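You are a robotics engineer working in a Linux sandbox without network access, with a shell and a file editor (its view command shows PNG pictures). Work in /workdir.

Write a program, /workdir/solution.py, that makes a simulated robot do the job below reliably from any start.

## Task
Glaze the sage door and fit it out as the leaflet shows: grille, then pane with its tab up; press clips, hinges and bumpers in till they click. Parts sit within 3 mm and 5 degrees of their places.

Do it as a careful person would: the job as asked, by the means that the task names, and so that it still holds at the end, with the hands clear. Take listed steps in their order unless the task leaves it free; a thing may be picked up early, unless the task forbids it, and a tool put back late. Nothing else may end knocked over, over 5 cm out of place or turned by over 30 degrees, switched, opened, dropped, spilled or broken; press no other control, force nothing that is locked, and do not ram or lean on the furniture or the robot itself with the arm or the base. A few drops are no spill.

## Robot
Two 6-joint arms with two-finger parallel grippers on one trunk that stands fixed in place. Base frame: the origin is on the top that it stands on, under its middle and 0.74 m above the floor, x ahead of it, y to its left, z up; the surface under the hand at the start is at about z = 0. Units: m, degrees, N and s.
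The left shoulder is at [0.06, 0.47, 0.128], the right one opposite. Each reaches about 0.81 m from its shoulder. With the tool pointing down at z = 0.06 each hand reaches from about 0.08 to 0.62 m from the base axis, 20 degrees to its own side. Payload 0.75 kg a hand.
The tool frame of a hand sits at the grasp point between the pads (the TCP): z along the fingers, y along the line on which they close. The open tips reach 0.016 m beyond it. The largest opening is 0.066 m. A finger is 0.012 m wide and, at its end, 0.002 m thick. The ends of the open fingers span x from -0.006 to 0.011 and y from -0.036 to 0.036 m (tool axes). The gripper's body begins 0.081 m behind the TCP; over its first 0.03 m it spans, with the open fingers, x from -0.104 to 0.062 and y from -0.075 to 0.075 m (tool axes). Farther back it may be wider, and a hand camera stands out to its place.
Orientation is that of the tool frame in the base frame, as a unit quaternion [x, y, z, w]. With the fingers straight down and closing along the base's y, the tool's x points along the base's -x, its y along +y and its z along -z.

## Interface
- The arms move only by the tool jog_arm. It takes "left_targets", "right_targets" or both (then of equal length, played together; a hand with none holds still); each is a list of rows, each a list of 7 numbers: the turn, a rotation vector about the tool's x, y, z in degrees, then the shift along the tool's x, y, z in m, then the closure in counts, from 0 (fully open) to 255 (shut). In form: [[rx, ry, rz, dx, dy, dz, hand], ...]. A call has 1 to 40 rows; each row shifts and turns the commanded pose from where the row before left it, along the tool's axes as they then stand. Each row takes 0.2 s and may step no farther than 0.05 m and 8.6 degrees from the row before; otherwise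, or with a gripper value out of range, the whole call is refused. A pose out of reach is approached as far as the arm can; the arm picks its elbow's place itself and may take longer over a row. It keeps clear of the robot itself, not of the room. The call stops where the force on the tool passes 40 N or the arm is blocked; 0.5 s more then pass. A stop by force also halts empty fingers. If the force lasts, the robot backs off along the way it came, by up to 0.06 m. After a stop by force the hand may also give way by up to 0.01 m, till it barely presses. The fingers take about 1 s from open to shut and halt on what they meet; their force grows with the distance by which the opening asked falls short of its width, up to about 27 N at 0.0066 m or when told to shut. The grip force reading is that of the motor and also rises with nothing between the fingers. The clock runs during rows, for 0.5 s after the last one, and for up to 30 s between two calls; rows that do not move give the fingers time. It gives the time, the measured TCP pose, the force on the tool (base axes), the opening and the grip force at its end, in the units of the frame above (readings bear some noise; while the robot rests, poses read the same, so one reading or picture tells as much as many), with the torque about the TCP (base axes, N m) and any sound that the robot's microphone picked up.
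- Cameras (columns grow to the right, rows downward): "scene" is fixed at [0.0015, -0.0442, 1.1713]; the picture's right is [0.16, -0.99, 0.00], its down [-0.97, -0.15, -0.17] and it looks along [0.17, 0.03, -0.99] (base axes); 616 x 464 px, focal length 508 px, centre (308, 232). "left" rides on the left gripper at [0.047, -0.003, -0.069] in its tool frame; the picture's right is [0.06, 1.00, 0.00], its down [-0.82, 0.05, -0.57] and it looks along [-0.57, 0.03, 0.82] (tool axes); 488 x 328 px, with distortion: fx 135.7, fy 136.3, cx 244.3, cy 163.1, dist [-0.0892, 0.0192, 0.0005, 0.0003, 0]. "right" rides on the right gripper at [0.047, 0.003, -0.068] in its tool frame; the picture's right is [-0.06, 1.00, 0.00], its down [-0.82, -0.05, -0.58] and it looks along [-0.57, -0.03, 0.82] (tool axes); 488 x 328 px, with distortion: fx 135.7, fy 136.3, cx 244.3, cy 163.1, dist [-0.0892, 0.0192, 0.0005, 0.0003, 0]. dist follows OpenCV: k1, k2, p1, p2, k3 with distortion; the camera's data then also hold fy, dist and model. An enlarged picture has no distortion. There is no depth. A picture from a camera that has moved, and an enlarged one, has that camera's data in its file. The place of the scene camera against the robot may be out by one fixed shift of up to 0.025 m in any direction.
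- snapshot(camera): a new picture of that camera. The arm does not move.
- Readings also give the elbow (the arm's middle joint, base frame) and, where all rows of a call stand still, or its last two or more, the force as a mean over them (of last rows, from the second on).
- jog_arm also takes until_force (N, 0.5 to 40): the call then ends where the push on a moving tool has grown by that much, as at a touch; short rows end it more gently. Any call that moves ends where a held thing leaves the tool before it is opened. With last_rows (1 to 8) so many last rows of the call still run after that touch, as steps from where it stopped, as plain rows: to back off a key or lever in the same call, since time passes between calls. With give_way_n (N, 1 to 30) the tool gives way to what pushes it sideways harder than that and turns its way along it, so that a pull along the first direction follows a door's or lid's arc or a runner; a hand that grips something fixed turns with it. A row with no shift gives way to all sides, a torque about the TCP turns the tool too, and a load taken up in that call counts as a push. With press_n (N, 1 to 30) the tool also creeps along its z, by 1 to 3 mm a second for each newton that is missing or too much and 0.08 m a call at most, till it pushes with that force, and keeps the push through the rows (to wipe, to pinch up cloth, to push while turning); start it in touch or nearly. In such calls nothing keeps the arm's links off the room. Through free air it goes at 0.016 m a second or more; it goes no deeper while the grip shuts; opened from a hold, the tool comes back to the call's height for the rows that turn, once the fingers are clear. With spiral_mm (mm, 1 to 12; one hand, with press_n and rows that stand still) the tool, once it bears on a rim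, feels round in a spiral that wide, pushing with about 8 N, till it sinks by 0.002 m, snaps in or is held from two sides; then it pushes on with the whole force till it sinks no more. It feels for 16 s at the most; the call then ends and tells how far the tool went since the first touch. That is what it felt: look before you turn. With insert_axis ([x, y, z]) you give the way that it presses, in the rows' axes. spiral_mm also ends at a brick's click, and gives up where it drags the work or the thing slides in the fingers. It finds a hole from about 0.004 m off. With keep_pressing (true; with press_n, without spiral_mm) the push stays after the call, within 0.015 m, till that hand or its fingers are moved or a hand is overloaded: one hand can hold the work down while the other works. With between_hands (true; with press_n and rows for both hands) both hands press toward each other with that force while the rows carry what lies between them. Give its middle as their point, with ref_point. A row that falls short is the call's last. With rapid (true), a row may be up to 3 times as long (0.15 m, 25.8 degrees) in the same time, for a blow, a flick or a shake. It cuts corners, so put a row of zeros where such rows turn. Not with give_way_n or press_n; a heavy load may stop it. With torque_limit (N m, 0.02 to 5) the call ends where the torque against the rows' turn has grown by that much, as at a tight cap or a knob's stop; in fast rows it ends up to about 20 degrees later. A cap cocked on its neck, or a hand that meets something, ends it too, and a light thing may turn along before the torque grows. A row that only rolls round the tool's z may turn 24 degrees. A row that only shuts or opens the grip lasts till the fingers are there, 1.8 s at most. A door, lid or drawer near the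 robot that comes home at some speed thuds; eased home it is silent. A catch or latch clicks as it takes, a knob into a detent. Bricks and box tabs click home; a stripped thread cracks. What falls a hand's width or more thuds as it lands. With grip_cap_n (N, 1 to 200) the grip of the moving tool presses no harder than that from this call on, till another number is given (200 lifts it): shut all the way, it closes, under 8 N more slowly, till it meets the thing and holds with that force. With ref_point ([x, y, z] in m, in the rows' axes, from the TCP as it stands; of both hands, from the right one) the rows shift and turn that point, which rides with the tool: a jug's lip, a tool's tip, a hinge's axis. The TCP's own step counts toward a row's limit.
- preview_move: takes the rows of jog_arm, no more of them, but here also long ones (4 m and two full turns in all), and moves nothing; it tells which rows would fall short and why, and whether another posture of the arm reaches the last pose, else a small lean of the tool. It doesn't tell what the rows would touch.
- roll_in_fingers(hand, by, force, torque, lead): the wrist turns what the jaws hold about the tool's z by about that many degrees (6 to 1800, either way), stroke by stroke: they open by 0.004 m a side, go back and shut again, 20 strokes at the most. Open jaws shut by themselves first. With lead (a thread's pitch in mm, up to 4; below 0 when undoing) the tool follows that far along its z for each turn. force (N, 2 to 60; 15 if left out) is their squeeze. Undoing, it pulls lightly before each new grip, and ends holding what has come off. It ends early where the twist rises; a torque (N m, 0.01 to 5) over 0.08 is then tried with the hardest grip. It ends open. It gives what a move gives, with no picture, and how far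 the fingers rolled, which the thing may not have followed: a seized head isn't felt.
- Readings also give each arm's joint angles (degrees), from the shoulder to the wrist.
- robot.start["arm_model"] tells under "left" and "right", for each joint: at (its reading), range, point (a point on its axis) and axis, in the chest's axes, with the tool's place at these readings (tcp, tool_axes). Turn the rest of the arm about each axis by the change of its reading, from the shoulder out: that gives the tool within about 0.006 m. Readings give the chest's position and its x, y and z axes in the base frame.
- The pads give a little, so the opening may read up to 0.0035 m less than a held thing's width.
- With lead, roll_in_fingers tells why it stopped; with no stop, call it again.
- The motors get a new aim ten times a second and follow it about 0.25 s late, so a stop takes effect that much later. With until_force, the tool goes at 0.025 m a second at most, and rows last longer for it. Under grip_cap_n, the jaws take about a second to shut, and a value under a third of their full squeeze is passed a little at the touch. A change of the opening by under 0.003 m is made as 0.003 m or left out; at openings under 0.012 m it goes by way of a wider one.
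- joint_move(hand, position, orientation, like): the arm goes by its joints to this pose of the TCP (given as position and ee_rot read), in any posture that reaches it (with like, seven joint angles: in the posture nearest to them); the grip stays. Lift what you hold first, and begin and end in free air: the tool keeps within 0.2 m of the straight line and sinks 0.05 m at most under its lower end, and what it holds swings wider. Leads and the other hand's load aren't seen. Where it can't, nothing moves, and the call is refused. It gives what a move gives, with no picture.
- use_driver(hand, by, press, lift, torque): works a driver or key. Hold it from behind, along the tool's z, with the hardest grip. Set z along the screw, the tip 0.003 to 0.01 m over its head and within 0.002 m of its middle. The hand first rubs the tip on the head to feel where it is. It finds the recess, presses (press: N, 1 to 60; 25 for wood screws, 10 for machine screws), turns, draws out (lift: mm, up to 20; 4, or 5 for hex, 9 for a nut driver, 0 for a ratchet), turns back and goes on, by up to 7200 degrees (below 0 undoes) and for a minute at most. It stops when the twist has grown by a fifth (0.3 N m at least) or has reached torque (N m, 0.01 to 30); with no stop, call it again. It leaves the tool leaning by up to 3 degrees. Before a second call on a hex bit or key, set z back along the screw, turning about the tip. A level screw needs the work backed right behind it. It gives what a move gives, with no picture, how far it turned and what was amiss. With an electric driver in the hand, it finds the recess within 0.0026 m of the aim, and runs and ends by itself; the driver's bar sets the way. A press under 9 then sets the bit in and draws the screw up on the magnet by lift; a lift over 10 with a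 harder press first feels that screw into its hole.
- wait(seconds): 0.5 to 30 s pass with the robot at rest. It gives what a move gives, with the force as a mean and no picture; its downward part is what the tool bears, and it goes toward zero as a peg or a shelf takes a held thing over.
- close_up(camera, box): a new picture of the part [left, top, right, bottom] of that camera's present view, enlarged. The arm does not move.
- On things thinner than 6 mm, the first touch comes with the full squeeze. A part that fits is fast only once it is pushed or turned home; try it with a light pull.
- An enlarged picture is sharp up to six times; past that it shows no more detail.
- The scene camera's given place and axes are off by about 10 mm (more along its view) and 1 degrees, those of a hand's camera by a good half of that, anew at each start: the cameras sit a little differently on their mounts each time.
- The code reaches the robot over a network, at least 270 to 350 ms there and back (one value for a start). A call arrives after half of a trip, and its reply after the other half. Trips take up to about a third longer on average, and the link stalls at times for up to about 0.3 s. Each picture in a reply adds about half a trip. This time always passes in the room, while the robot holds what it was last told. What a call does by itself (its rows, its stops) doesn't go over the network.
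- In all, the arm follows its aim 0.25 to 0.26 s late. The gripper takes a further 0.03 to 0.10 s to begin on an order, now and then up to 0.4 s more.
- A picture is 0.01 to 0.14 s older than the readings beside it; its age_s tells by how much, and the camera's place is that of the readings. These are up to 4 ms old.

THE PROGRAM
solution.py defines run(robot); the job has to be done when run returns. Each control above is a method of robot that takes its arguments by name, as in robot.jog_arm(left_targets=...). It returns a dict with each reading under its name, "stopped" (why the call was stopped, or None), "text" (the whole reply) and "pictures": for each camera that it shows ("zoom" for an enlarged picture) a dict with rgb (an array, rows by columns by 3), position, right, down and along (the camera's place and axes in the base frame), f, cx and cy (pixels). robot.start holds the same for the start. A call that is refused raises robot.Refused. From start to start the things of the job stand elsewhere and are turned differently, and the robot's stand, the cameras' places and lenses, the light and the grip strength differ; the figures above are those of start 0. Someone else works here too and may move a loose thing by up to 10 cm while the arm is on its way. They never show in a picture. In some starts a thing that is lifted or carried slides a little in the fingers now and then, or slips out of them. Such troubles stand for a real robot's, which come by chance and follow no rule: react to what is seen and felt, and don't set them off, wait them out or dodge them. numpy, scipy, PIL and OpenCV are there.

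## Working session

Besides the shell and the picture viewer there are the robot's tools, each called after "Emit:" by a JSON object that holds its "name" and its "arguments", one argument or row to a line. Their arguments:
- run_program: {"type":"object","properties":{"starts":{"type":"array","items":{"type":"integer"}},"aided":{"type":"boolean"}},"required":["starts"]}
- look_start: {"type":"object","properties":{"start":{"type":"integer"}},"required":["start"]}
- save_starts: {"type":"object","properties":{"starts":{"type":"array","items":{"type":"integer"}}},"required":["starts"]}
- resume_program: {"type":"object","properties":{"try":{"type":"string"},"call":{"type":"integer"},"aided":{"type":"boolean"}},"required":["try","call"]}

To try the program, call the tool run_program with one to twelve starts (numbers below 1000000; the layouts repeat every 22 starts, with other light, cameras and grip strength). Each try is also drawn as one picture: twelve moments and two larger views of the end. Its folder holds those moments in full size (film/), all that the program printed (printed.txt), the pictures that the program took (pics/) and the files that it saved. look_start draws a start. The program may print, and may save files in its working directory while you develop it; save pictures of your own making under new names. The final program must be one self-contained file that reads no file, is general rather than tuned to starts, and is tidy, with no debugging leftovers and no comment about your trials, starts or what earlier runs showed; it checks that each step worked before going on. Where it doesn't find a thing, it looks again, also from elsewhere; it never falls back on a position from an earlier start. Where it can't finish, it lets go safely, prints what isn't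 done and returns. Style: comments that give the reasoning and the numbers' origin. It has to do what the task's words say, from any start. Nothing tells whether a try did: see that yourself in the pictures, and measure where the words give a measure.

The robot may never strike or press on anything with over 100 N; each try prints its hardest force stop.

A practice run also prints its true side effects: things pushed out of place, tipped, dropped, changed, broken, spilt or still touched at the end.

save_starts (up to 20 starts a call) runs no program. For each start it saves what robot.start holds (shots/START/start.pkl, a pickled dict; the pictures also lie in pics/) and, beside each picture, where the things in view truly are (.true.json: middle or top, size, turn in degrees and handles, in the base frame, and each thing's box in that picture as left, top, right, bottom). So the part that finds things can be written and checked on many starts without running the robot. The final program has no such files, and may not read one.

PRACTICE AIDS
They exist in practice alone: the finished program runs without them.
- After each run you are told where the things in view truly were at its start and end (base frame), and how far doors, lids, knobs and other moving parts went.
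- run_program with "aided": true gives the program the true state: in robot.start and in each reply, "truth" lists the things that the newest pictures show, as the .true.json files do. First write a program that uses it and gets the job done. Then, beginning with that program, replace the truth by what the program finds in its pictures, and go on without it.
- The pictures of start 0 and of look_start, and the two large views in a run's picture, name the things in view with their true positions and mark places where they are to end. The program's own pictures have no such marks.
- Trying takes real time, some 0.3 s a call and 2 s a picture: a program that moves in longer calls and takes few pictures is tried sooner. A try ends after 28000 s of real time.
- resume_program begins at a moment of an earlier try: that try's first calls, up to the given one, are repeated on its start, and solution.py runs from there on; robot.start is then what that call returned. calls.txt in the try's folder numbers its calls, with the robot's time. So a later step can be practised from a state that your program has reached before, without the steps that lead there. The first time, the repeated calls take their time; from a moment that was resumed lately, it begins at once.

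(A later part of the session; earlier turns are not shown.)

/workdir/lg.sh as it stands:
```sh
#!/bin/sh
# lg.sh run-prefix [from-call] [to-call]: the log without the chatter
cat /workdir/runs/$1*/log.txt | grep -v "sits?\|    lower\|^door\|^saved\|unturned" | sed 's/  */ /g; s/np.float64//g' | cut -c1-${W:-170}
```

```bash
cd /workdir; cat src/e_arm.py
```

```text
# ---------------------------------------------------------------- the arms

JOINTS = [0, 1, 3, 4, 5, 6]             # the third of the seven reported joints is a dummy
FRICTION = np.radians([0.12, 0.54, 0.45, 0.17, 0.20, 0.17])     # how far each joint trails its command
STIFFNESS = np.array([50, 300, 260, 12, 42, 12])                 # N m a radian, from pushes on the door
# The robot keeps clear of its own body: preview_move refuses a waist outside these angles
# (above 0 is toward the other arm) and an elbow folded further than this.
WAIST, ELBOW = np.radians([-64, 76.5]), np.radians(149)
OPEN = 0.066
OVER_LOOSE = 0.06                       # nothing that lies about is higher than the pane's tab, 51 mm
# The cameras' stated mounts, averaged over many pictures.
MOUNTS = {"left": pose(rot(np.radians([-28.10, -26.49, 83.61])), (0.04703, -0.00283, -0.06853)),
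          "right": pose(rot(np.radians([-26.88, -28.57, 90.19])), (0.04703, 0.00283, -0.06853))}
# One finger's outline as its camera sees it, with y counted from the gripping face.
FINGER = np.array([(0.0163, 0.0197, -0.0242), (0.0085, 0.0015, 0.0158), (0.0085, 0, 0.0158),
                   (-0.0015, 0, 0.0158), (-0.0156, 0.0040, -0.0242)])
# What makes an arm's readings wrong, with standard deviations: six joint zeros, four joints'
# sag per N m, the shift and the lean of its foot, and the shift and the turn of its camera.
ERRORS = np.r_[np.radians([1, 1, 1, 2.5, 2.5, 2.5]), np.radians([0.1, 0.15, 0.4, 0.4]),
               0.006, 0.006, 0.002, np.radians([0.4, 0.4]), spread(7, 0.6)]


def hand_pose(tip, yaw, tilt=0.0):
    """The tool with its fingertips at tip. At yaw 0 the camera is on the robot's side of the
    fingers; a tilt above 0 lowers the camera and points the fingers away from it."""
    return shift(tip) @ turn(Z, yaw) @ pose(DOWN) @ turn(Y, -tilt) @ shift(-TIP)


def finger_outline(width, side):
    return (FINGER + [0, width / 2, 0]) * [1, side, 1]


class Arm:
    """One arm: its kinematics, the model of its errors, its moves and its camera.

    "Read" poses are those that the robot reports and obeys; all others are true poses."""

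    def __init__(self, robot, side, room):
        self.robot, self.side, self.room = robot, side, room
        model, chest = robot.start["arm_model"][side], np.array(robot.start["chest position"])
        self.zero = np.radians(model["at"])[JOINTS]
        self.limits = np.radians(model["range"])[JOINTS]
        self.limits[0], self.limits[2, 1] = WAIST, ELBOW
        self.axes = np.array([unit(model["axis"][k]) for k in JOINTS])
        self.points = np.array(model["point"])[JOINTS] + chest
        self.home = pose(rot(rotvec(np.array(model["tool_axes"]).T)), model["tcp"] + chest)
        self.shoulder = self.points[1]
        self.errors = np.zeros(len(ERRORS))
        self.pairs = []                 # the tool's pose as a picture implies it, with its place as read
        self.bias = np.zeros(6)         # by how much these differ, in base axes and in tool axes
        self.balances = [np.ones(3)]    # white balances found on the door
        self.closure = 0
        self.heard = ""
        self.load = np.zeros((0, 3))    # points on what the hand holds, in the tool frame
        self.note(robot.start)
        self.command = self.read        # the pose that the motors have been told, as far as known
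        self.doubt = 1.0                # its variance, as a share of one move's scatter

    # Kinematics.

    def chain(self, q):
        """The tool's pose, and each joint's axis and place, at joint angles q."""
        R, p, axes, points = np.eye(3), np.zeros(3), [], []
        for axis, point, angle in zip(self.axes, self.points, q - self.zero):
            axes.append(R @ axis)
            points.append(R @ point + p)
            R = R @ rot(axis * angle)
            p = points[-1] - R @ point
        return pose(R, p) @ self.home, np.array(axes), np.array(points)

    def joints_for(self, T):
        """Joint angles for a read pose, elbow up and wrist bent down; None if it is too far."""
        a, G = self.axes, T @ inv(self.home)
        upper, fore = self.points[2] - self.shoulder, self.points[4] - self.points[2]
        wrist = apply(G, self.points[4]) - self.shoulder
        cosine = (wrist @ wrist - upper @ upper - fore @ fore) / (2 * norm(upper) * norm(fore))
        if cosine > 0.999:
            return None
        waist = angle_about(a[0], upper + fore, wrist)
        elbow = np.arccos(max(cosine, -1)) - angle_about(a[2], upper, fore)
        lift = angle_about(a[1], upper + rot(a[2] * elbow) @ fore, rot(-a[0] * waist) @ wrist)
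        rest = (rot(a[0] * waist) @ rot(a[1] * lift) @ rot(a[2] * elbow)).T @ G[:3, :3]
        pitch = np.arccos(np.clip(a[3] @ rest @ a[5], -1, 1)) - angle_about(a[4], a[3], a[5])
        roll = angle_about(a[3], rot(a[4] * pitch) @ a[5], rest @ a[5])
        spin = angle_about(a[5], a[4], (rot(a[3] * roll) @ rot(a[4] * pitch)).T @ rest @ a[4])
        return wrapped(self.zero + [waist, lift, elbow, roll, pitch, spin])

    def margin(self, q):
        """Degrees left to the nearest joint limit, or to a nearly stretched elbow or straight wrist."""
        if q is None:
            return -99.0
        left = np.degrees(np.minimum(q - self.limits[:, 0], self.limits[:, 1] - q))
        return float(min(left.min(), np.degrees(q[2]) - 14, np.degrees(q[4]) - 12))

    # From readings to the truth and back.

    def deviation(self, q):
        """The motion from the read to the true tool at q, and what each error adds to it, as
        a shift of the origin and a turn."""
        tool, axes, points = self.chain(q)
        # Rough masses (kg) of upper arm, forearm and hand, for the torque that bends each joint.
        loads = [(1, (points[1] + points[2]) / 2, 0.8), (3, (points[2] + points[4]) / 2, 0.75),
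                 (4, (points[4] + tool[:3, 3]) / 2, 0.75)]
        torque = np.array([sum(-9.8 * mass * axes[k] @ cross(centre - points[k], Z)
                               for last, centre, mass in loads if last >= k) for k in range(1, 5)])
        e = self.errors
        foot = shift(self.shoulder + e[10:13]) @ pose(rot([e[13], e[14], 0])) @ shift(-self.shoulder)
        bent, axes, points = self.chain(q + e[:6] + np.r_[0, e[6:10] * torque, 0])
        joints = np.c_[np.cross(points, axes), axes].T
        leans = np.array([np.r_[cross(self.shoulder, axis), axis] for axis in (X, Y)]).T
        return foot @ bent @ inv(tool), np.c_[joints, joints[:, 1:5] * torque, np.eye(6)[:, :3], leans]

    def mount(self):
        stated = MOUNTS[self.side]
        return pose(rot(self.errors[18:]) @ stated[:3, :3], stated[:3, 3] + self.errors[15:18])

    @property
    def pose(self):
        return self.deviation(self.q)[0] @ self.read

    def aim(self, T):
        """The joint readings at which the tool is truly at T; None if it is too far."""
        q = self.joints_for(T)
        for _ in range(2):
            if q is not None:
                q = self.joints_for(inv(self.deviation(q)[0]) @ T)
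        return q

    # Moves.

    def note(self, reply):
        def reading(name):
            return np.array(reply[f"{self.side}_{name}"], float)
        self.read = pose(quaternion_matrix(reading("ee_rot")), reading("position"))
        self.q = np.radians(reading("joint angles"))[JOINTS]
        self.width, self.fresh = float(reading("width")), True
        self.force = reading("mean force" if f"{self.side}_mean force" in reply else "ft_force")

    def here(self):
        """The joint angles worked out from the read pose, which is finer than their own readings."""
        q = self.joints_for(self.read)
        return self.q if q is None or abs(q - self.q).max() > 0.05 else q

    def jog(self, poses, **options):
        """Commands these read poses, one a row as far as its limits allow. Returns why it stopped, or None."""
        way = [self.command]
        for T in poses:
            x = step_between(way[-1], T)
            count = int(max(norm(x[:3]) / 0.049, np.degrees(norm(x[3:])) / 8.5)) + 1
            way += [stepped(way[-1], x * (k + 1) / count) for k in range(count)]
        rows = [[*np.degrees(x[3:]).round(5).tolist(), *x[:3].round(7).tolist(), self.closure]
                for x in map(step_between, way, way[1:])]
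        for first in range(0, len(rows), 40):
            reply = self.robot.jog_arm(**{f"{self.side}_targets": rows[first:first + 40]}, **options)
            self.note(reply)
            self.heard += reply.get("heard", "")
            self.command, stopped = way[min(first + 40, len(rows))], reply["stopped"]
            if "out of reach" in reply["text"] and norm(self.command[:3, 3] - self.read[:3, 3]) > 0.015:
                stopped = "it fell short"
            if stopped:                 # a stop puts the command back on the tool
                self.command, self.doubt = self.read, 9.0
                if "left the tool" in stopped:
                    self.load = self.load[:0]
                return stopped.split(";")[0].split(": ")[-1]
        return None

    def unbend(self, position):
        """Goes by the joints to this place, fingers down. From a nearly straight arm, rows may
        bend the elbow the wrong way."""
        self.note(self.robot.joint_move(hand=self.side, position=list(position), orientation=[0, 1, 0, 0]))
        self.command, self.doubt = self.read, 9.0

    def follow(self, path, touching=False, **options):
        """Goes through the joint angles in path.

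        Each joint is led by its friction while it moves, and then relaxed so that it doesn't
        creep on. Unless the tool may be touching something, what it misses by corrects the
        estimate of the command."""
        if any(q is None for q in path):
            raise OutOfReach(f"the {self.side} arm is too short for that")
        steps = np.diff([self.here()] + path, axis=0)
        led = [self.chain(q + FRICTION * np.clip(step / (0.1 * FRICTION), -1, 1))[0] for q, step in zip(path, steps)]
        goal = self.chain(path[-1])[0]
        stopped = self.jog(led + [led[-1], goal], **options)
        if not stopped and not touching:
            self.doubt += max(0, norm(step_between(goal, self.read) / spread(2.5, 1)) ** 2 - 4)
            gain = self.doubt / (self.doubt + 1)
            self.command, self.doubt = blend(goal, self.read, gain), gain + 0.08
        return stopped

    def line_to(self, T, step=0.02, degrees=5.0, start=None):
        """Joint angles along the straight way to T."""
        first, start = (self.here(), self.pose) if start is None else (self.aim(start), start)
        x = step_between(start, T)
        count = int(max(norm(x[:3]) / step, np.degrees(norm(x[3:])) / degrees)) + 1
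        path = [self.aim(blend(start, T, (k + 1) / count)) for k in range(count)]
        least = min(-2, max(-20, self.margin(first) - 1))       # an arm at a limit may always move off it
        if min(map(self.margin, path)) < least or abs(np.diff([first] + path, axis=0)).max() > 1:
            raise OutOfReach(f"the {self.side} arm can't reach along that line")
        return path

    def move(self, T, step=0.02, degrees=5.0, **options):
        return self.follow(self.line_to(T, step, degrees), **options)

    def swing_path(self, start, goal, step=0.03):
        """Joint angles along the straight way in joint space, starting and ending gently."""
        share = np.linspace(0, 1, 25)
        tools = [self.chain(start + (goal - start) * s)[0] for s in share]
        steps = [step_between(a, b) for a, b in zip(tools, tools[1:])]
        rows = np.r_[0, np.cumsum([max(norm(x[:3]) / step, np.degrees(norm(x[3:])) / 7) + 1e-6 for x in steps])]
        speeds = np.ones(int(rows[-1]) + 2)
        speeds[[0, -1]] = 0.5
        marks = np.cumsum(speeds) / speeds.sum() * rows[-1]
        return [start + (goal - start) * s for s in np.interp(marks, rows, share)]

    def shape(self):
        return np.vstack([finger_shape(self.width)[::5], BODY, self.load])

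    def clear_at(self, q):
        """Whether hand and load pass over everything loose, and with the forearm well by all else."""
        tool, _, points = self.chain(q)
        hand = apply(self.deviation(q)[0] @ tool, self.shape())
        forearm = np.vstack([np.linspace(points[2], points[4], 6), points[5]])
        return hand[:, 2].min() > OVER_LOOSE and self.room.gap(hand) > 0.015 and self.room.gap(forearm) > 0.045

    def raised(self, T, height):
        """T lifted till hand and load are this high, and drawn in where the arm is too short for that."""
        rise = height - apply(T, self.shape())[:, 2].min()
        if rise <= 0:
            return T
        inward = unit((self.shoulder - T[:3, 3]) * [1, 1, 0])
        for back in np.arange(0, 0.2, 0.01):
            above = shift(rise * Z + back * inward) @ T
            if self.margin(self.aim(above)) > -1:
                return above
        raise OutOfReach(f"the {self.side} arm can't rise there")

    def backed(self, T, distance):
        """T drawn back along the fingers, by less where the arm is too short or too folded for that."""
        for share in (1, 0.8, 0.6, 0.4):
            back = T @ shift(0, 0, -distance * share)
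            if self.margin(self.aim(back)) > 0:
                break
        return back

    def travel(self, T, step=0.03):
        """Goes to T through free air: up, round by the joints and down, no higher than need be."""
        start = self.pose
        if self.aim(T) is None:
            raise OutOfReach(f"the {self.side} arm is too short for that")
        hub = self.aim(hand_pose(self.shoulder * [1, 1, 0] + unit([1, -self.shoulder[1], 0]) * 0.3 + 0.2 * Z, 0))
        for height, via in ((0.075, []), (0.11, []), (0.15, []), (0.2, []), (0.15, [hub])):
            lifted, over = self.raised(start, height), self.raised(T, height)
            rise = [] if lifted is start else self.line_to(lifted, 0.02)
            corners = [rise[-1] if rise else self.here(), *via, self.aim(over)]
            swing = [q for a, b in zip(corners, corners[1:]) for q in self.swing_path(a, b, step)]
            if all(self.clear_at(q) for q in swing[:-1]):
                break
        else:
            raise OutOfReach(f"no free way for the {self.side} arm")
        self.doubt += 0.3               # how far the arm sags depends on its posture
        stopped = self.follow(rise + swing + ([] if over is T else self.line_to(T, 0.015, start=over)))
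        if stopped:
            raise Trouble(f"the {self.side} arm stopped on its way ({stopped})")

    def lower(self, T, step=0.002):
        """Goes down to T, where it may meet something; returns how far above T it ends.

        Friction can leave the tool some millimetres high, so the command goes on by up to 3 mm
        at a time, till the tool is there, no longer follows or bears on something. In free air
        the force reads up to 3.5 N."""
        more, last = 0.0, np.inf
        for _ in range(5):
            stopped = self.move(up(-more) @ T, step, touching=True)
            high = apply(self.pose, TIP)[2] - apply(T, TIP)[2]
            say('    lower', self.robot.n, more * 1e3, high * 1e3, self.force)   #dev
            if stopped or high < 0.001 or high > last - 0.0008 or self.force[2] > 4.5:
                break
            more, last = more + np.clip(high, 0.002, 0.003), high
        return high

    def grip(self, width, now=True, **options):
        """Sets the opening, at once or with the next move."""
        self.closure = int(np.clip(round(255 * (1 - width / OPEN)), 0, 255))
        if now:
            self.jog([self.command], **options)

    def push(self, forces, heard):
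        """Pushes straight down with the fingertips, with one force after another till this sound
        is heard, and lets off again.

        A command straight below the tips would push sideways too, as the arm is far softer that
        way. So each joint is wound up by just the torque that it has to give."""
        q = self.here()
        tool, axes, points = self.chain(q)
        per_newton = -np.cross(axes, apply(tool, TIP) - points)[:, 2] / STIFFNESS
        wound, short = 0.0, -4.0

        def wind(to):
            return [self.chain(q + newtons * per_newton)[0] for newtons in np.linspace(wound, to, 6)[1:]]
        for force in forces:
            way = wind(force + short)
            if self.jog(way + [way[-1]] * 3):
                return heard in self.heard
            wound = force + short
            short = float(np.clip(wound - self.force[2], -8, 6))
            say('  push', force, self.robot.n, self.force, apply(self.pose, TIP) * 1e3, self.heard)   #dev
            if heard in self.heard:
                break
        self.jog(wind(0))
        return heard in self.heard

    def feel_round(self):
        """Lets the robot feel for an opening in a spiral, and takes its push off afterwards: a
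        stop on force puts the command back on the tool."""
        self.jog([self.command] * 3, press_n=8, spiral_mm=4, insert_axis=(-self.pose[2, :3]).tolist())
        self.jog([up(-0.002 * k) @ self.command for k in (1, 2, 3, 4)], until_force=1.5)

    # The camera.

    def look(self, at=None, half=0.05, box=(94, 0, 394, 200)):
        """A picture that spans half to either side of the point at, or else this box of pixels."""
        if at is not None:
            q = apply(inv(self.pose @ self.mount()), at)
            flat = q[:2] / max(q[2], 0.01)
            r2 = min(flat @ flat, 3.0)
            # The lens as stated: 135.7 px, barrel distortion, 488 x 328 px; 6 times is the sharp limit.
            centre = flat * (1 - 0.0892 * r2 + 0.0192 * r2 * r2) * 135.7 + (244.3, 163.1)
            size = np.clip(135.7 * half / max(q[2], 0.01), 27.5, 150) * np.array([488 / 328, 1])
            centre = np.clip(centre, size, (488, 328) - size)
            box = [*(centre - size), *(centre + size)]
        picture = self.robot.close_up(camera=self.side, box=[round(b) for b in box])["pictures"]["zoom"]
        axes = np.array([picture["right"], picture["down"], picture["along"]]).T
        implied = pose(rot(rotvec(axes)), picture["position"]) @ inv(MOUNTS[self.side])
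        if self.fresh:
            self.learn_bias(implied)
        self.read, self.fresh = self.unbiased(implied), False     # the arm may have crept since its reading
        view = View(picture, self.pose @ self.mount(), np.median(self.balances, axis=0))
        view.arm, view.q, view.implied, view.width = self, self.q, implied, self.width
        self.hide_fingers(view)
        return view

    def learn_bias(self, implied):
        """Pictures and readings differ by a fixed 2 mm or so, and by 0.3 mm of creep."""
        self.pairs.append((implied, self.read[:3, 3]))
        effects = np.vstack([np.c_[np.eye(3), T[:3, :3]] for T, _ in self.pairs])
        gaps = np.concatenate([T[:3, 3] - place for T, place in self.pairs])
        weights = np.ones(len(gaps))
        for _ in range(3):
            self.bias = np.linalg.solve(effects.T * weights @ effects + 0.02 * np.eye(6), effects.T * weights @ gaps)
            weights = 1 / (1 + ((gaps - effects @ self.bias) / 0.0005) ** 2)

    def unbiased(self, implied):
        return shift(-self.bias[:3]) @ implied @ shift(-self.bias[3:])

    def hide_fingers(self, view):
        """Masks each finger from its tip to the picture's corner."""
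        view.hidden[:] = 0
        tool = view.camera @ inv(self.mount())
        for side in (-1, 1):
            uv = view.pixels(finger_outline(view.width, side), tool)
            ends = [uv[k] + 9 * (uv[k] - uv[near]) for k, near in ((4, 3), (0, 1))]
            corner = np.vstack([uv, ends[0], ends[0] + ends[1] - uv[2], ends[1]]).round().astype(np.int32)
            cv2.fillPoly(view.hidden, [corner], 1)
            cv2.polylines(view.hidden, [corner], True, 1, 7)
```

```bash
cd /workdir; W=170 ./lg.sh 041_start154 | sed -n '1,38p;104,135p;229,262p'; cat vw.py | head -60
```

```text
leaflet 0.856 [ 635.23 -129.89 0. ] -82.126
scan 58 [0.35 0.42 0.01] [('grille', (0.7), 429, 322, 31), ('pane', (0.9), 471, 493, 24)]
 examine pane 60 0.987 0.987 [470.4 493.1 25.8 166.5 0.3 -51.9]
 examine pane 62 0.989 0.989 [470.4 493.2 25.6 166.4 0.4 -99.3]
 examined pane [(0.99, 0.99), (0.99, 0.98)] [470.4 493.2 25.7 166.5 0.3 -78.7]
 examine grille 64 0.765 0.765 [428.8 321.8 30.7 166.4 0.1 -40.3]
 examine grille 66 0.860 0.860 [ 428.3 321.9 29.8 166.4 0.3 -163.9]
 examined grille [(0.76, 0.86), (0.86, 0.76)] [ 428.5 321.9 30.2 166.4 0.1 -142.7]
scan 69 [ 0.3 -0.25 0.01] [('clip', (0.79), 358, -329, 15), ('clip', (0.7), 406, -215, 9), ('hinge', (0.3), 204, -170, 18), ('bumper', (0.75), 253, -236, 14)]
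 examine clip 71 0.923 0.875 [ 357.4 -327.8 16.8 -0. 1.9 -167.4]
 examine clip 73 0.795 0.772 [ 357.4 -327.5 17.2 -1.2 1.9 -101.6]
 examined clip [((0.92), (0.8)), ((0.79), (0.92))] [ 357.4 -327.6 17. -1.1 2.1 -135.2]
 examine bumper 75 0.775 0.857 [ 253.2 -235.9 15.3 41. 91.1 -107.2]
 examine bumper 77 0.798 0.852 [ 253.2 -235.7 14.8 149.7 91.1 -107. ]
 examined bumper [((0.77), (0.81)), ((0.8), (0.74))] [ 253.2 -235.8 15. 40.2 91.2 -107.1]
 examine clip 79 0.931 0.891 [ 406.2 -215. 8.5 0.1 2.1 -158.1]
 examine clip 81 0.780 0.756 [ 405.8 -214.6 8.4 -3.6 1.4 -87.2]
 examined clip [((0.93), (0.79)), ((0.78), (0.94))] [ 406. -214.8 8.4 -1.8 1.9 -128.5]
scan 83 [ 0.28 -0.24 0.01] [('hinge', (0.31), 206, -170, 19)]
scan 85 [ 0.46 -0.24 0.01] [('hinge', (0.37), 565, -340, 15)]
scan 87 [ 0.28 -0.42 0.01] [('clip', (0.69), 274, -513, 9), ('hinge', (0.82), 274, -432, 23), ('bumper', (0.51), 269, -428, 12), ('bumper', (0.36), 267, -439, 12)]
 examine hinge 89 0.714 0.714 [ 274.4 -432. 25. 43.2 19.8 44.2]
 examine hinge 91 0.717 0.717 [ 274.1 -431.4 25.2 43.6 20.6 44.6]
 examined hinge [(0.71, 0.72), (0.72, 0.71)] [ 274.3 -431.7 25.2 43.4 20.2 44.5]
 examine clip 93 0.928 0.905 [ 274.4 -512.6 7.9 0. 1.7 148. ]
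 examine clip 95 0.876 0.885 [ 274.5 -512.2 7.7 -1.3 3.1 -129.5]
 examined clip [((0.93), (0.88)), ((0.88), (0.94))] [ 274.4 -512.4 7.8 -1.7 2.2 -155.5]
scan 97 [ 0.28 -0.06 0.01] [('hinge', (0.31), 273, -114, 20), ('bumper', (0.56), 179, -81, 13), ('bumper', (0.33), 401, -119, 14)]
 examine bumper 99 0.798 0.871 [ 178.5 -80.5 8. -152.3 91.4 85.8]
 examine bumper 101 0.529 0.690 [178.5 -80.1 6.2 -75.8 91.4 85.6]
 examined bumper [((0.8), (0.52)), ((0.53), (0.77))] [178.6 -80.3 6.8 -27.9 91.4 85.8]
scan 103 [ 0.1 -0.24 0.01] [('clip', (0.77), 144, -339, 8), ('clip', (0.34), 197, -193, 11), ('hinge', (0.84), 99, -252, 17), ('hinge', (0.4), 197, -249, 16)]
 examine hinge 105 0.652 0.652 [ 98.4 -251.6 17. 35.7 20.9 30.9]
 examine hinge 107 0.648 0.648 [ 98.3 -251.4 16.2 35. 21.5 27. ]
 examined hinge [(0.65, 0.73), (0.65, 0.64)] [ 98.3 -251.4 16.6 35.4 21.1 33.8]
 examine clip 109 0.907 0.844 [ 143.1 -338.8 8.1 0. 2.3 -129.9]
 examine clip 111 0.850 0.899 [ 142.7 -338.5 7.7 2. 1.3 -71.7]
 examined clip [((0.91), (0.83)), ((0.85), (0.93))] [ 143. -338.7 7.9 2. 1.6 -103.6]
 gripped 227 22.400 [ 1.04 3.33 0.21 -0.49 -0.14 -0.29]
 in hand 229 0.562 0.780 [ 0.57 -0.13 0.67 6.23 -1.63 0. ] w 22.400
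DROPPED 231 [0.3929, 0.0473, 0.1352] None
TROUBLE 231 the right arm stopped on its way (the held thing left the tool)
scan 236 [0.4 0.05 0.02] [('clip', (0.38), 510, 12, 12)]
scan 238 [0.46 0.12 0.01] [('clip', (0.54), 503, 17, 13)]
scan 241 [ 0.46 -0.06 0.01] [('clip', (0.49), 503, 13, 12)]
scan 243 [ 0.28 -0.06 0.01] []
scan 246 [0.46 0.3 0.01] []
scan 248 [0.28 0.3 0.01] []
scan 251 [ 0.46 -0.24 0.01] []
scan 254 [0.1 0.12 0.01] []
scan 257 [ 0.28 -0.24 0.01] []
scan 259 [ 0.1 -0.06 0.01] []
scan 262 [0.1 0.3 0.01] []
scan 265 [ 0.1 -0.24 0.01] [('clip', (0.32), 10, -311, 13)]
scan 268 [0.46 0.48 0.01] []
scan 270 [0.28 0.48 0.01] []
scan 272 [ 0.46 -0.42 0.01] []
 examine clip 274 0.464 0.585 [ 511.2 16.8 12. -16.7 94.7 -162. ]
 examine clip 276 0.465 0.624 [ 509.6 17.8 10.7 -41.4 92.8 -150.2]
 examined clip [((0.46), (0.47)), ((0.46), (0.27))] [ 510.2 17. 11.9 -24.9 94. -156. ]
 examine clip 278 0.516 0.663 [ 510.8 17.3 10.1 -63. 91.6 -160.9]
 examine clip 280 0.486 0.648 [ 510.1 17.9 10. 5.6 93.8 -150.7]
 examined clip [((0.52), (0.46)), ((0.49), (0.52))] [ 510.4 17.5 10.2 -24.8 92.7 -155.3]
 examine clip 282 0.511 0.677 [ 510.7 17. 11. -15.3 92.5 -161. ]
 examine clip 284 0.422 0.558 [ 510.1 17.9 10.8 -9.2 97.2 -151. ]
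 examined clip [((0.51), (0.43)), ((0.42), (0.51))] [ 510.3 17.1 11.4 6.5 94.7 -156.6]
scan 287 [0.4 0.05 0.02] [('clip', (0.54), 502, 16, 13)]
scan 289 [0.46 0.12 0.01] [('clip', (0.32), 331, 26, 57)]
scan 292 [ 0.46 -0.06 0.01] [('clip', (0.46), 503, 13, 12)]
scan 295 [ 0.28 -0.06 0.01] []
SEAT clip [-79.5 0. ]
LEG clip left 491 costs 4.644 0.490 [504.3 15.4 7.9 5.9 41. 5.9] tilts [24, 28] w 0.024 to [300.4 68.3 61.2 -90.1 93. 89.9] False
 approach 494 0.411 0.700 [-0.93 -0.28 -0.1 -0.11 -0.48 0.34]
 approach 496 0.193 0.539 [-0.33 0.06 0.29 0.2 0.5 0.16]
TROUBLE 496 the clip isn't where it was
 examine clip 500 0.280 0.400 [ 508.7 11.1 12.5 -115.1 153.9 56.5]
scan 502 [0.5 0.02 0.02] [('clip', (0.35), 368, 9, 57), ('clip', (0.4), 508, 15, 18)]
scan 505 [ 0.46 -0.06 0.01] [('clip', (0.47), 503, 14, 10)]
scan 508 [0.46 0.12 0.01] [('clip', (0.56), 503, 17, 13)]
 examine clip 510 0.245 0.297 [ 512.6 10.2 9.2 -142.3 88.9 135.3]
scan 513 [ 0.28 -0.06 0.01] []
scan 515 [ 0.46 -0.24 0.01] []
scan 518 [0.46 0.3 0.01] []
scan 521 [ 0.28 -0.24 0.01] []
scan 524 [0.28 0.3 0.01] []
scan 527 [ 0.1 -0.06 0.01] []
scan 530 [0.1 0.12 0.01] []
scan 533 [ 0.46 -0.42 0.01] []
scan 536 [0.46 0.48 0.01] []
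scan 538 [ 0.1 -0.24 0.01] []
 examine clip 540 0.510 0.660 [ 510.4 16.6 11.4 -34.9 95.8 -161.6]
 examine clip 542 0.436 0.579 [ 509.5 17.2 11.6 -21.4 97.3 -150.8]
 examined clip [((0.51), (0.43)), ((0.44), (0.52))] [ 510. 16.9 11.4 -24.2 96.3 -156.5]
 examine clip 544 0.157 0.188 [521.6 0.6 18.7 -57.2 41.2 -58.2]
scan 546 [0.5 0.02 0.02] [('clip', (0.42), 509, 18, 11)]
scan 549 [ 0.46 -0.06 0.01] [('clip', (0.46), 503, 14, 10)]
scan 552 [0.46 0.12 0.01] [('clip', (0.39), 331, 28, 56)]
scan 555 [ 0.28 -0.06 0.01] []
scan 557 [ 0.46 -0.24 0.01] []
scan 560 [0.46 0.3 0.01] []
scan 563 [ 0.28 -0.24 0.01] []
scan 566 [0.28 0.3 0.01] []
scan 569 [ 0.1 -0.06 0.01] []
scan 572 [0.1 0.12 0.01] []
import pickle,glob,sys; sys.path[:0]=['/workdir']
from lib import *
from PIL import Image,ImageDraw
np.set_printoptions(precision=2,suppress=True,linewidth=200)
import os
GAINS=pickle.load(open('/workdir/tmp/gains.pkl','rb')) if os.path.exists('/workdir/tmp/gains.pkl') else {}
class _A:
    def __init__(s,m,side): s.m=m; s.side=side
    def mount(s): return s.m
def load(f):
    d=pickle.load(open(f,'rb')); g=d.get('gains',GAINS.get((f.split('/')[-2][-2:] if '/' in f else '',d['side']),1.0)); v=View(dict(rgb=d['rgb'],f=d['f'],cx=d['centre'][0]+.5,cy=d['centre'][1]+.5),d['camera'],g)
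    if 'bars' in d: v.bars,v.glass=d['bars'],d['glass']
    v.hidden=d['hidden']; v.raw=d['rgb']; v.d=d; v.width=d['width']; v.arm=_A(d['mount'],d['side']); v.name=f.split('/')[-1][:-4]; v.tool=v.camera@inv(d['mount']); return v
def loads(pat): return [load(f) for f in sorted(glob.glob(pat))]
def draw(v,marks=(),k=1,gamma=1,label=None):
    im=(255*(v.raw/255.)**gamma).astype(np.uint8); im=cv2.resize(im,None,fx=k,fy=k,interpolation=cv2.INTER_CUBIC)
    for uv,c in marks:
        for p in np.atleast_2d(uv):
            p=(p+.5)*k-.5
            if abs(p).max()<5000: cv2.circle(im,(int(round(p[0]*8)),int(round(p[1]*8))),7,c,-1,cv2.LINE_AA,3)
    cv2.putText(im,label or v.name,(3,13),0,.45,(255,255,0),1,cv2.LINE_AA); return im
def sheet(ims,cols,out='/workdir/tmp/a.png',scale=1):
    h=max(i.shape[0] for i in ims); w=max(i.shape[1] for i in ims); rows=-(-len(ims)//cols)
    S=np.zeros((rows*h,cols*w,3),np.uint8)
    for n,i in enumerate(ims):
        if i.ndim==2: i=np.dstack([i]*3)
        S[n//cols*h:n//cols*h+i.shape[0],n%cols*w:n%cols*w+i.shape[1]]=i
    if scale!=1: S=cv2.resize(S,None,fx=scale,fy=scale,interpolation=cv2.INTER_AREA)
    Image.fromarray(S).save(out)
if __name__=='__main__':
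    sheet([draw(v,gamma=float(sys.argv[4]) if len(sys.argv)>4 else 1) for v in loads(sys.argv[1])],int(sys.argv[2]),scale=float(sys.argv[3]) if len(sys.argv)>3 else 1)
def rect(v,T,xr,yr,k=4,gamma=1,grid=10):
    """plane z=0 of pose T; x to the right, y down; k px per mm"""
    x,y=np.meshgrid(np.arange(xr[0],xr[1],1/k),np.arange(yr[0],yr[1],1/k)); uv=v.pixels(np.dstack([x,y,0*x])/1000,T).astype(np.float32)
    im=cv2.remap((255*(v.raw/255.)**gamma).astype(np.uint8),uv[...,0],uv[...,1],cv2.INTER_CUBIC); o=im.copy()
    for a in range(-(-xr[0]//grid)*grid,xr[1],grid): cv2.line(o,(int((a-xr[0])*k),0),(int((a-xr[0])*k),9999),(255,0,0) if a==0 else (0,255,255),1); cv2.putText(im,str(a),(int((a-xr[0])*k)+1,10),0,.3,(255,255,0)); cv2.putText(o,str(a),(int((a-xr[0])*k)+1,10),0,.3,(255,255,0))
    for a in range(-(-yr[0]//grid)*grid,yr[1],grid): cv2.line(o,(0,int((a-yr[0])*k)),(9999,int((a-yr[0])*k)),(255,0,0) if a==0 else (0,255,255),1); cv2.putText(im,str(a),(0,int((a-yr[0])*k)),0,.3,(255,255,0)); cv2.putText(o,str(a),(0,int((a-yr[0])*k)),0,.3,(255,255,0))
    return cv2.addWeighted(im,.7,o,.3,0)
def tri(pairs):
    A=np.zeros((3,3)); b=np.zeros(3); rays=[]
    for v,p in pairs:
        d=unit(v.camera[:3,:3]@np.r_[(np.array(p)-v.centre)/v.f,1]); M=np.eye(3)-np.outer(d,d); A+=M; b+=M@v.camera[:3,3]
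    P=np.linalg.solve(A,b); return P,[round(norm(v.pixels(P)-p),1) for v,p in pairs]
```

```bash
cd /workdir; cat tmp/t_a.py; ls runs/041_start154/v27[468]* runs/041_start154/v28[024]* runs/041_start154/v49[46]* runs/041_start154/v500* runs/041_start154/v4[78]*; W=170 ./lg.sh 041_start154 | sed -n '192,228p'
```

```text
import sys; sys.path.insert(0,'/workdir')
from vw import *
ims=[]
for f in sys.argv[1:]:
    f=glob.glob('runs/'+f)[0]; v=load(f); kind=globals()[f.split('/')[-1].split('_')[1]]; T=v.d['T']
    ims.append(draw(v,[(v.pixels(kind.shape.edges(apply(inv(T),v.camera[:3,3]))[::3,:3],T),(255,0,0))],gamma=.7))
sheet(ims,3,scale=.8)
runs/041_start154/v274_clip_ex.pkl
runs/041_start154/v276_clip_ex.pkl
runs/041_start154/v278_clip_ex.pkl
runs/041_start154/v280_clip_ex.pkl
runs/041_start154/v282_clip_ex.pkl
runs/041_start154/v284_clip_ex.pkl
runs/041_start154/v471_clip_ih.pkl
runs/041_start154/v473_door.pkl
runs/041_start154/v486_clip_bp.pkl
runs/041_start154/v494_clip_ap.pkl
runs/041_start154/v496_clip_ap.pkl
runs/041_start154/v500_clip_ex.pkl
LEG clip right 406 costs 2.054 1.381 [ 268.9 -465.8 8.2 -90. 180. 0. ] tilts [40, 47] w 0.024 to [300. -83.7 61.2 89.9 93. 89.9] False
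 approach 409 0.564 0.824 [-0.27 -0.21 -0.32 -0.12 -0.55 -0.01]
 approach 411 0.566 0.701 [ 0.34 -0.15 0.18 -0.09 -0.41 0.52]
 round it 415 [-0.04 -0.13 -0.53 0.08 -0.1 -0.04] [ 0.7 -0.7 -0.5]
 gripped 416 22.000 [-0.09 -0.13 -0.61 0.01 -0.02 -0.01]
 in hand 418 0.470 0.732 [-1.07 -0.17 0.09 0.06 -0.58 -0. ] w 22.000
 in hand 420 0.488 0.778 [-0.14 -0.1 0.36 0.33 -0.43 0. ] w 22.000
 put 422 [-0.63 1.34 0.96 -0.15 0.17 -0.18]
 examine clip 426 0.703 0.840 [306.8 -82.7 60.5 -81.1 93.7 91.7]
 examine clip 428 0.589 0.850 [ 306.5 -82.7 60.6 -110.2 93.8 91.7]
 examined clip [((0.7), (0.6)), ((0.59), (0.69))] [306.6 -82.7 60.6 -84.3 93.9 91.7]
LEG clip left 428 costs 0.903 1.955 [306.6 -82.7 60.5 -88.3 93. 91.7] tilts [38, 55] w 0.024 to [ 334.9 -132.1 50. -105. 0. 0. ] True
 approach 431 0.549 0.729 [-1.11 -0. 0.23 0.33 1.74 0.35]
 approach 433 0.528 0.724 [ 0.06 0.18 -0.2 0.01 1.46 -0.25]
 round it 437 [ 0.25 0.9 -0.23 0.18 -0.03 0.25] [-1.4 0.8 1.1]
 gripped 438 22.000 [ 0.24 1.2 -0.23 0. -0.01 -0.24]
 in hand 440 0.433 0.694 [ 0.72 0.11 -0.4 0.4 2.68 0.02] w 22.000
 in hand 442 0.245 0.754 [ 1.03 0.08 -0.48 -0.43 0.37 -0. ] w 22.000
 door 444 0.907 117 [-1.22 0.6 -0.08]
 hole 0.833 10 [-1.16 0.8 -0.08]
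 lined up 446 [ 0.01 -1.29 9.75 -0.07 0.02 -0.1 ]
 peck 449 [-0.28 -0.81 -0.69] [ 0.32 -0.47 -0.03] [-2.7 2.7 1.9] 
 peck 452 [ 0.84 -0.02 0.32] [ 0.32 -0.47 -0.03] [-1.3 1.8 -0.2] 
 peck 455 [1.63 0.07 0.12] [ 0.54 -0.44 -0.09] [ 2.2 -2.4 0.7] 
 peck 458 [1.44 0.37 1.2 ] [ 0.46 -0.45 0.05] [ 0.6 -0.4 0.6] 
 peck 461 [0.98 0.85 0.89] [ 0.37 -0.32 -0.18] [-1.1 0.2 -0.4] 
 peck 465 [ 2.43 -0.73 0.42] [ 0.25 -0.48 0.12] [-0.2 1.6 -0.1] 
 peck 468 [ 1.5 -0.81 2.63] [ 0.38 -0.4 0.01] [ 0.2 -0.3 0.2] 
 in hand 471 0.278 0.743 [-0.69 -0.17 0.75 -0.41 0.33 -0. ] w 22.000
 door 473 0.881 119 [-1.24 0.6 0.04]
 hole 0.917 11 [-1.22 0.83 0.04]
 lined up 475 [-0.89 -0.31 9.7 -0.08 0.24 -0.17]
 peck 479 [ 0.21 -0.77 -2.99] [ 0.3 -0.5 0.16] [-2.6 3.4 0.3] 
 down 481 [ 1.51 0.44 4.16 0.43 -0.73 0.49] [-3.5 3. 0. ]
 in 481 [ 1.51 0.44 4.16 0.43 -0.73 0.49]
 before press right 486 0.000 0.859 [-1.73 -0.47 -3.11 1.92 1.15 -0.57]
 push 24 489 [ 0.81 1.95 16.97] [ 335.61 -135.21 58.7 ] snap
```

```bash
cd /workdir; python3 tmp/t_a.py '041_start154/v27[468]*' '041_start154/v28[024]*' '041_start154/v49[46]*' '041_start154/v500*' 2>&1 | tail; cat src/ca_shapes.py src/b_fit.py
```

```text
# ---------------------------------------------------------------- the parts' shapes

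def box(x, y, z, rounding=0.0):
    """A box from its ranges in mm: centre, half sizes, False, and its edges.

    An edge point has 10 numbers: its place on the core inside the rounding, its direction,
    the way out of the solid, and the rounding."""
    ranges = np.array([x, y, z]) / 1000
    centre, half, r = ranges.mean(1), np.ptp(ranges, axis=1) / 2, rounding / 1000
    edges = []
    for along, a, b in ((X, Y, Z), (Y, Z, X), (Z, X, Y)):
        for out in (a + b, a - b, b - a, -a - b):
            ends = [centre + (out + way * along) * (half - r) for way in (-1, 1)]
            if norm(ends[0] - ends[1]) > 0.003:
                points = line(*ends, max(0.002, half.max() / 30))
                edges.append(np.c_[points, np.tile([*unit(out), r], (len(points), 1))])
    return centre, half, False, np.vstack(edges)


def rod(radius, z, rounding=(0.0, 0.0), at=(0, 0)):
    """An upright cylinder, likewise, with the rounding of its lower and upper rim."""
    centre, half = np.r_[at, np.mean(z)] / 1000, np.array([radius, radius, np.ptp(z) / 2]) / 1000
    edges = []
    for way, r in zip((-1, 1), np.array(rounding) / 1000):
        points = ring(centre + way * (half[2] - r) * Z, half[0] - r, int(12 + 2.5 * radius))
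        edges.append(np.c_[points, (np.cross(points[:, 3:], Z) + way * Z) / np.sqrt(2), np.full(len(points), r)])
    return centre, half, True, np.vstack(edges)


class Shape:
    """A part made of boxes and rods, with marks (edge points) on its faces."""

    def __init__(self, *solids, marks=np.zeros((0, 6))):
        self.solids, self.marks = solids, marks
        self.corners = [e[:, :3] + e[:, 6:9] * e[:, 9:] for *_, e in solids]
        self.points = np.vstack(self.corners)

    def edges(self, eye):
        """The edges and outlines that show from eye, a point in the part's frame."""
        found, owners = [self.marks], [np.full(len(self.marks), -1)]
        for k, (centre, half, is_rod, e) in enumerate(self.solids):
            # A rounded edge shows where the line of sight grazes it.
            graze = np.cross(e[:, 3:6], eye - e[:, :3])
            graze /= np.linalg.norm(graze, axis=1, keepdims=True) + 1e-12
            lean = (graze * e[:, 6:9]).sum(1, keepdims=True)
            out = np.where(abs(lean) > 0.707, graze * np.sign(lean), e[:, 6:9])
            own = [np.c_[e[:, :3] + e[:, 9:] * out, e[:, 3:6]]]
            if is_rod and half[2] > 0.002 and degrees_between(eye - centre, Z) % 170 > 12:
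                across, along = unit(cross(Z, eye - centre)) * half[0], 0.8 * half[2] * Z
                own += [line(p - along, p + along, 0.001) for p in (centre - across, centre + across)]
            found.append(np.vstack(own))
            owners.append(np.full(len(found[-1]), k))
        found, owners = np.vstack(found), np.concatenate(owners)
        ray = eye - found[:, :3] + 1e-9
        hidden = np.zeros(len(found), bool)
        for k, (centre, half, is_rod, e) in enumerate(self.solids):
            own = ((owners == k) | (owners < 0))[:, None]
            p, h = found[:, :3] - centre, np.maximum(half + np.where(own, -0.45 * e[:, 9].max() - 5e-5, 5e-5), 0)
            ends = np.array([-h - p, h - p]) / ray
            near, far = ends.min(0).max(1), ends.max(0).min(1)
            if is_rod:
                a, b = (ray[:, :2] ** 2).sum(1), (p[:, :2] * ray[:, :2]).sum(1)
                root = np.sqrt(np.maximum(b * b - a * ((p[:, :2] ** 2).sum(1) - h[:, 0] ** 2), 0))
                near, far = np.maximum(near, (-b - root) / a), np.minimum(far, (root - b) / a)
            hidden |= far > np.maximum(near, 0)
        return found[~hidden]

    def mask(self, view, T, grow=0):
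        return np.max([view.outline(corners, T, grow) for corners in self.corners], axis=0)


# All measured in close-ups from several sides, in mm. The origin of a fitting lies in the face
# that meets the door, with its stem or cup along -z; that of grille and pane in their upper face.
GRILLE = Shape(*[box((-117, 117), (y - w, y + w), (-8, 0)) for y, w in ((-67.5, 4.5), (0, 7), (67.5, 4.5))],
               *[box((x - w, x + w), (-72, 72), (-8, 0))
                 for x, w in ((-112.5, 4.5), (-37.7, 7), (37.7, 7), (112.5, 4.5))])
TAB = Shape(box((-18, 18), (-24, 24), (0, 0.2)), box((-18, 18), (-0.8, 0.8), (0, 26)))
PANE = Shape(box((-117, 117), (-72, 72), (-4, 0)), *TAB.solids)
CLIP = Shape(rod(12, (0, 9), (0, 1.1)), rod(2.6, (-8.5, 0), (0.5, 0)))
BUMPER = Shape(rod(6.5, (0, 8.9), (0, 1.5)), rod(2.2, (-7, 0), (0.8, 0)))
HINGE = Shape(box((-4.5, 64.5), (-8.1, 8.1), (8, 23.6), 1.3), rod(17.5, (-10.7, 0.5)),
              box((-6.5, 6), (-6, 6), (-5, 12.8), 1.2),
              *[box((-18.5, -0.5), (y - 9, y + 9), (0, 1.2), 0.3) for y in (-24, 24)],
              *[rod(3.9, (-10, 0), (1, 0), (-9.5, y)) for y in (-24, 24)],
              marks=np.vstack([ring((x, 0, 0.0241), 0.0039, 14) for x in (0.024, 0.050)]
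                              + [ring((-0.0095, y, 0.0018), 0.0036, 12) for y in (-0.024, 0.024)]
                              + [ring((0, 0, 0.0005), 0.0157, 40)]))
# The door's frame as four bars, each with a lip under the rebate: ranges of x, y and z.
FRAME = [(x, y, z) for (a, b), z in ((REBATE_HALF, (-REBATE_DEEP, 0)), (WINDOW_HALF, (-DOOR_THICK, -REBATE_DEEP)))
         for c, d in [DOOR_HALF]
         for x, y in (((a, c), (-d, d)), ((-c, -a), (-d, d)), ((-c, c), (b, d)), ((-c, c), (-d, -b)))]
SLAB = (np.multiply(DOOR_HALF[0], (-1, 1)), np.multiply(DOOR_HALF[1], (-1, 1)), (-DOOR_THICK, 0))


def hide_door(view, door, boxes=FRAME):
    """Masks the door, which may hide what lies lower."""
    for x, y, z in boxes:
        points = np.stack(np.meshgrid(np.linspace(*x, 12), np.linspace(*y, 12), z), -1).reshape(-1, 3)
        view.hidden |= view.outline(points, door, 2)


# ---------------------------------------------------------------- pictures and edge fitting

class View:
    """An enlarged, hence undistorted, picture with the pose of its camera."""

    def __init__(self, picture, camera, gains=1.0):
        self.raw = picture["rgb"]
        rgb = (self.raw * gains).astype(np.float32)
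        # A burnt-out channel may be as bright as any, whatever its gain: that keeps a white clip white.
        rgb += (rgb.max(2, keepdims=True) - rgb) * ramp(self.raw.astype(np.float32), 245, 253)
        self.rgb = cv2.GaussianBlur(rgb, (0, 0), 0.6)
        self.f = picture["f"]
        self.centre = np.array([picture["cx"], picture["cy"]]) - 0.5
        self.camera = camera
        self.hidden = np.zeros(self.rgb.shape[:2], np.uint8)    # 1 where the fingers or a load block the view
        self.bars = self.glass = self.hidden > 0                # where the grille or bare glass is the background

    def pixels(self, points, T=np.eye(4)):
        """Where points of a thing at pose T show in the picture."""
        q = apply(inv(self.camera) @ T, points)
        return q[..., :2] / np.maximum(q[..., 2:], 1e-3) * self.f + self.centre

    def sample(self, image, uv):
        uv = np.clip(uv, -9e3, 9e3).astype(np.float32)
        return cv2.remap(image, uv[..., 0], uv[..., 1], cv2.INTER_LINEAR, borderMode=cv2.BORDER_REPLICATE)

    def shows(self, uv, margin=2):
        rows, columns = self.hidden.shape
        inside = (uv > margin).all(-1) & (uv < [columns - 1 - margin, rows - 1 - margin]).all(-1)
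        at = np.where(inside[..., None], uv, 0).round().astype(int)
        return inside & (self.hidden[at[..., 1], at[..., 0]] == 0)

    def outline(self, points, T=np.eye(4), grow=0):
        """A mask of the convex outline of those points that lie before the camera."""
        mask = np.zeros_like(self.hidden)
        points = points[apply(inv(self.camera) @ T, points)[:, 2] > 0.012]
        if len(points) < 3:
            return mask
        hull = cv2.convexHull(np.clip(self.pixels(points, T), -9e3, 9e3).round().astype(np.int32))
        cv2.fillConvexPoly(mask, hull, 1)
        if grow:
            cv2.polylines(mask, [hull], True, 1, 2 * grow)
        return mask

    def top_view(self, image, centre, half, cell):
        """The level plane through centre, laid flat with rows along x; and where that is seen."""
        x, y = (np.arange(-h, h + cell / 2, cell) for h in half)
        grid = np.stack(np.meshgrid(x, y, [0.0], indexing="ij"), -1)[:, :, 0] + centre
        uv = self.pixels(grid)
        return self.sample(image, uv), self.shows(uv), grid


def line(a, b, gap=0.003):
    """Points along an edge, each with the edge's direction: rows of 6 numbers."""
    a, b = np.array(a, float), np.array(b, float)
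    count = max(2, round(norm(b - a) / gap))
    share = (np.arange(count)[:, None] + 0.5) / count
    return np.hstack([a + share * (b - a), np.tile(unit(b - a), (count, 1))])


def ring(centre, radius, count):
    a = (np.arange(count) + 0.5) * 2 * np.pi / count
    return np.c_[centre + radius * np.c_[np.cos(a), np.sin(a), 0 * a], -np.sin(a), np.cos(a), 0 * a]


def sides(hx, hy, z, centre=(0, 0), gap=0.004):
    """The four edges of a level rectangle, anticlockwise from the one that faces +x."""
    corners = [(centre[0] + a * hx, centre[1] + b * hy, z) for a, b in ((1, -1), (1, 1), (-1, 1), (-1, -1))]
    return [line(corners[k], corners[(k + 1) % 4], gap) for k in range(4)]


class Fit:
    """A fitted pose, its information matrix, and the share and count of edge points that agree."""

    def __init__(self, T, information=np.zeros((6, 6)), share=0.0, count=0):
        self.T, self.information, self.share, self.count = T, information, share, count


def edges_near(view, image, edges, T, reach, least):
    """Looks across each edge of a model for brightness steps within reach pixels.

    A colour image gives steps of any kind; a one-channel image only rises toward the inside of
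    an anticlockwise outline. Returns the points, their pixels and normals, and each step's
    offset and strength."""
    uv = view.pixels(edges[:, :3], T)
    along = view.pixels(edges[:, :3] + 1e-4 * edges[:, 3:], T) - uv
    normal = along[:, ::-1] * [1, -1] / (np.linalg.norm(along, axis=1, keepdims=True) + 1e-12)
    seen = view.shows(uv)
    points, uv, normal = edges[seen, :3], uv[seen], normal[seen]
    if len(points) < 4:
        return None
    offsets = np.arange(-reach - 1, reach + 1.01, 0.5)
    path = uv[:, None] + offsets[:, None] * normal[:, None]
    profile = view.sample(image, path)
    slope = profile[:, 2:] - profile[:, :-2]
    if image.ndim == 3:
        slope = np.linalg.norm(slope, axis=2)
    a, b, c = slope[:, :-2], slope[:, 1:-1], slope[:, 2:]
    peak = (b > a) & (b >= c) & (b > least) & view.shows(path[:, 2:-2], 1)
    where = offsets[2:-2] + peak * 0.25 * (a - c) / np.minimum(a - 2 * b + c, -1e-6)
    return points, uv, normal, where, np.where(peak, np.minimum(b, 8 * least), 0)


def fit_edges(views, model, T, prior, reaches, feature=None, least=4.0, expected=None):
    """Moves pose T till the edges of model(eye) lie on steps in the views.

    prior holds the standard deviations about the expected pose. The search narrows through
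    reaches (pixels); stray steps get little weight (Cauchy), and as neighbouring points share
    their errors, four count as one."""
    expected = T if expected is None else expected
    stiffness = np.diag(1 / prior ** 2)
    images = [feature(view) if feature else view.rgb for view in views]
    for reach in reaches:
        found = [(view, edges_near(view, image, model(apply(inv(T), view.camera[:3, 3])), T, reach, least))
                 for view, image in zip(views, images)]
        found = [(view, *steps) for view, steps in found if steps]
        if not found:
            return Fit(T)
        for _ in range(3):
            information, pull, agree = np.zeros((6, 6)), np.zeros(6), []
            for view, points, uv, normal, where, strength in found:
                relative = inv(view.camera) @ T
                q = apply(relative, points)
                off = where - ((view.pixels(points, T) - uv) * normal).sum(1)[:, None]
                merit = strength * np.exp(-0.5 * (off / (0.6 * reach)) ** 2)
                hit = merit.max(1) > 0
                off = off[np.arange(len(off)), merit.argmax(1)] * hit
                per_metre = np.c_[normal, -(normal * q[:, :2]).sum(1) / q[:, 2]] * view.f / q[:, 2:]
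                per_metre = per_metre @ relative[:3, :3]
                J = np.c_[per_metre, np.cross(points, per_metre)]
                weight = hit / (1 + (off / max(0.3, reach / 4)) ** 2) / max(0.3, reach / 3) ** 2 / 4
                information += J.T @ (J * weight[:, None])
                pull += J.T @ (weight * off)
                agree.append(hit & (abs(off) < max(0.8, reach / 2)))
            T = stepped(T, np.linalg.solve(information + stiffness, pull - stiffness @ step_between(expected, T)))
    agree = np.concatenate(agree)
    return Fit(T, information, float(agree.mean()), int(agree.sum()))


def best_near(fit_from, T):
    """The fit that starts from pose T, unless it is poor and one from 2 mm aside is clearly better."""
    first = fit_from(T)
    if first.share > 0.8:
        return first
    others = [fit_from(T @ turn(Z, a) @ shift(0.002, 0, 0) @ turn(Z, -a)) for a in range(0, 360, 45)]
    return max(first, *others, key=lambda fit: fit.share + 0.1 * (fit is first))
```

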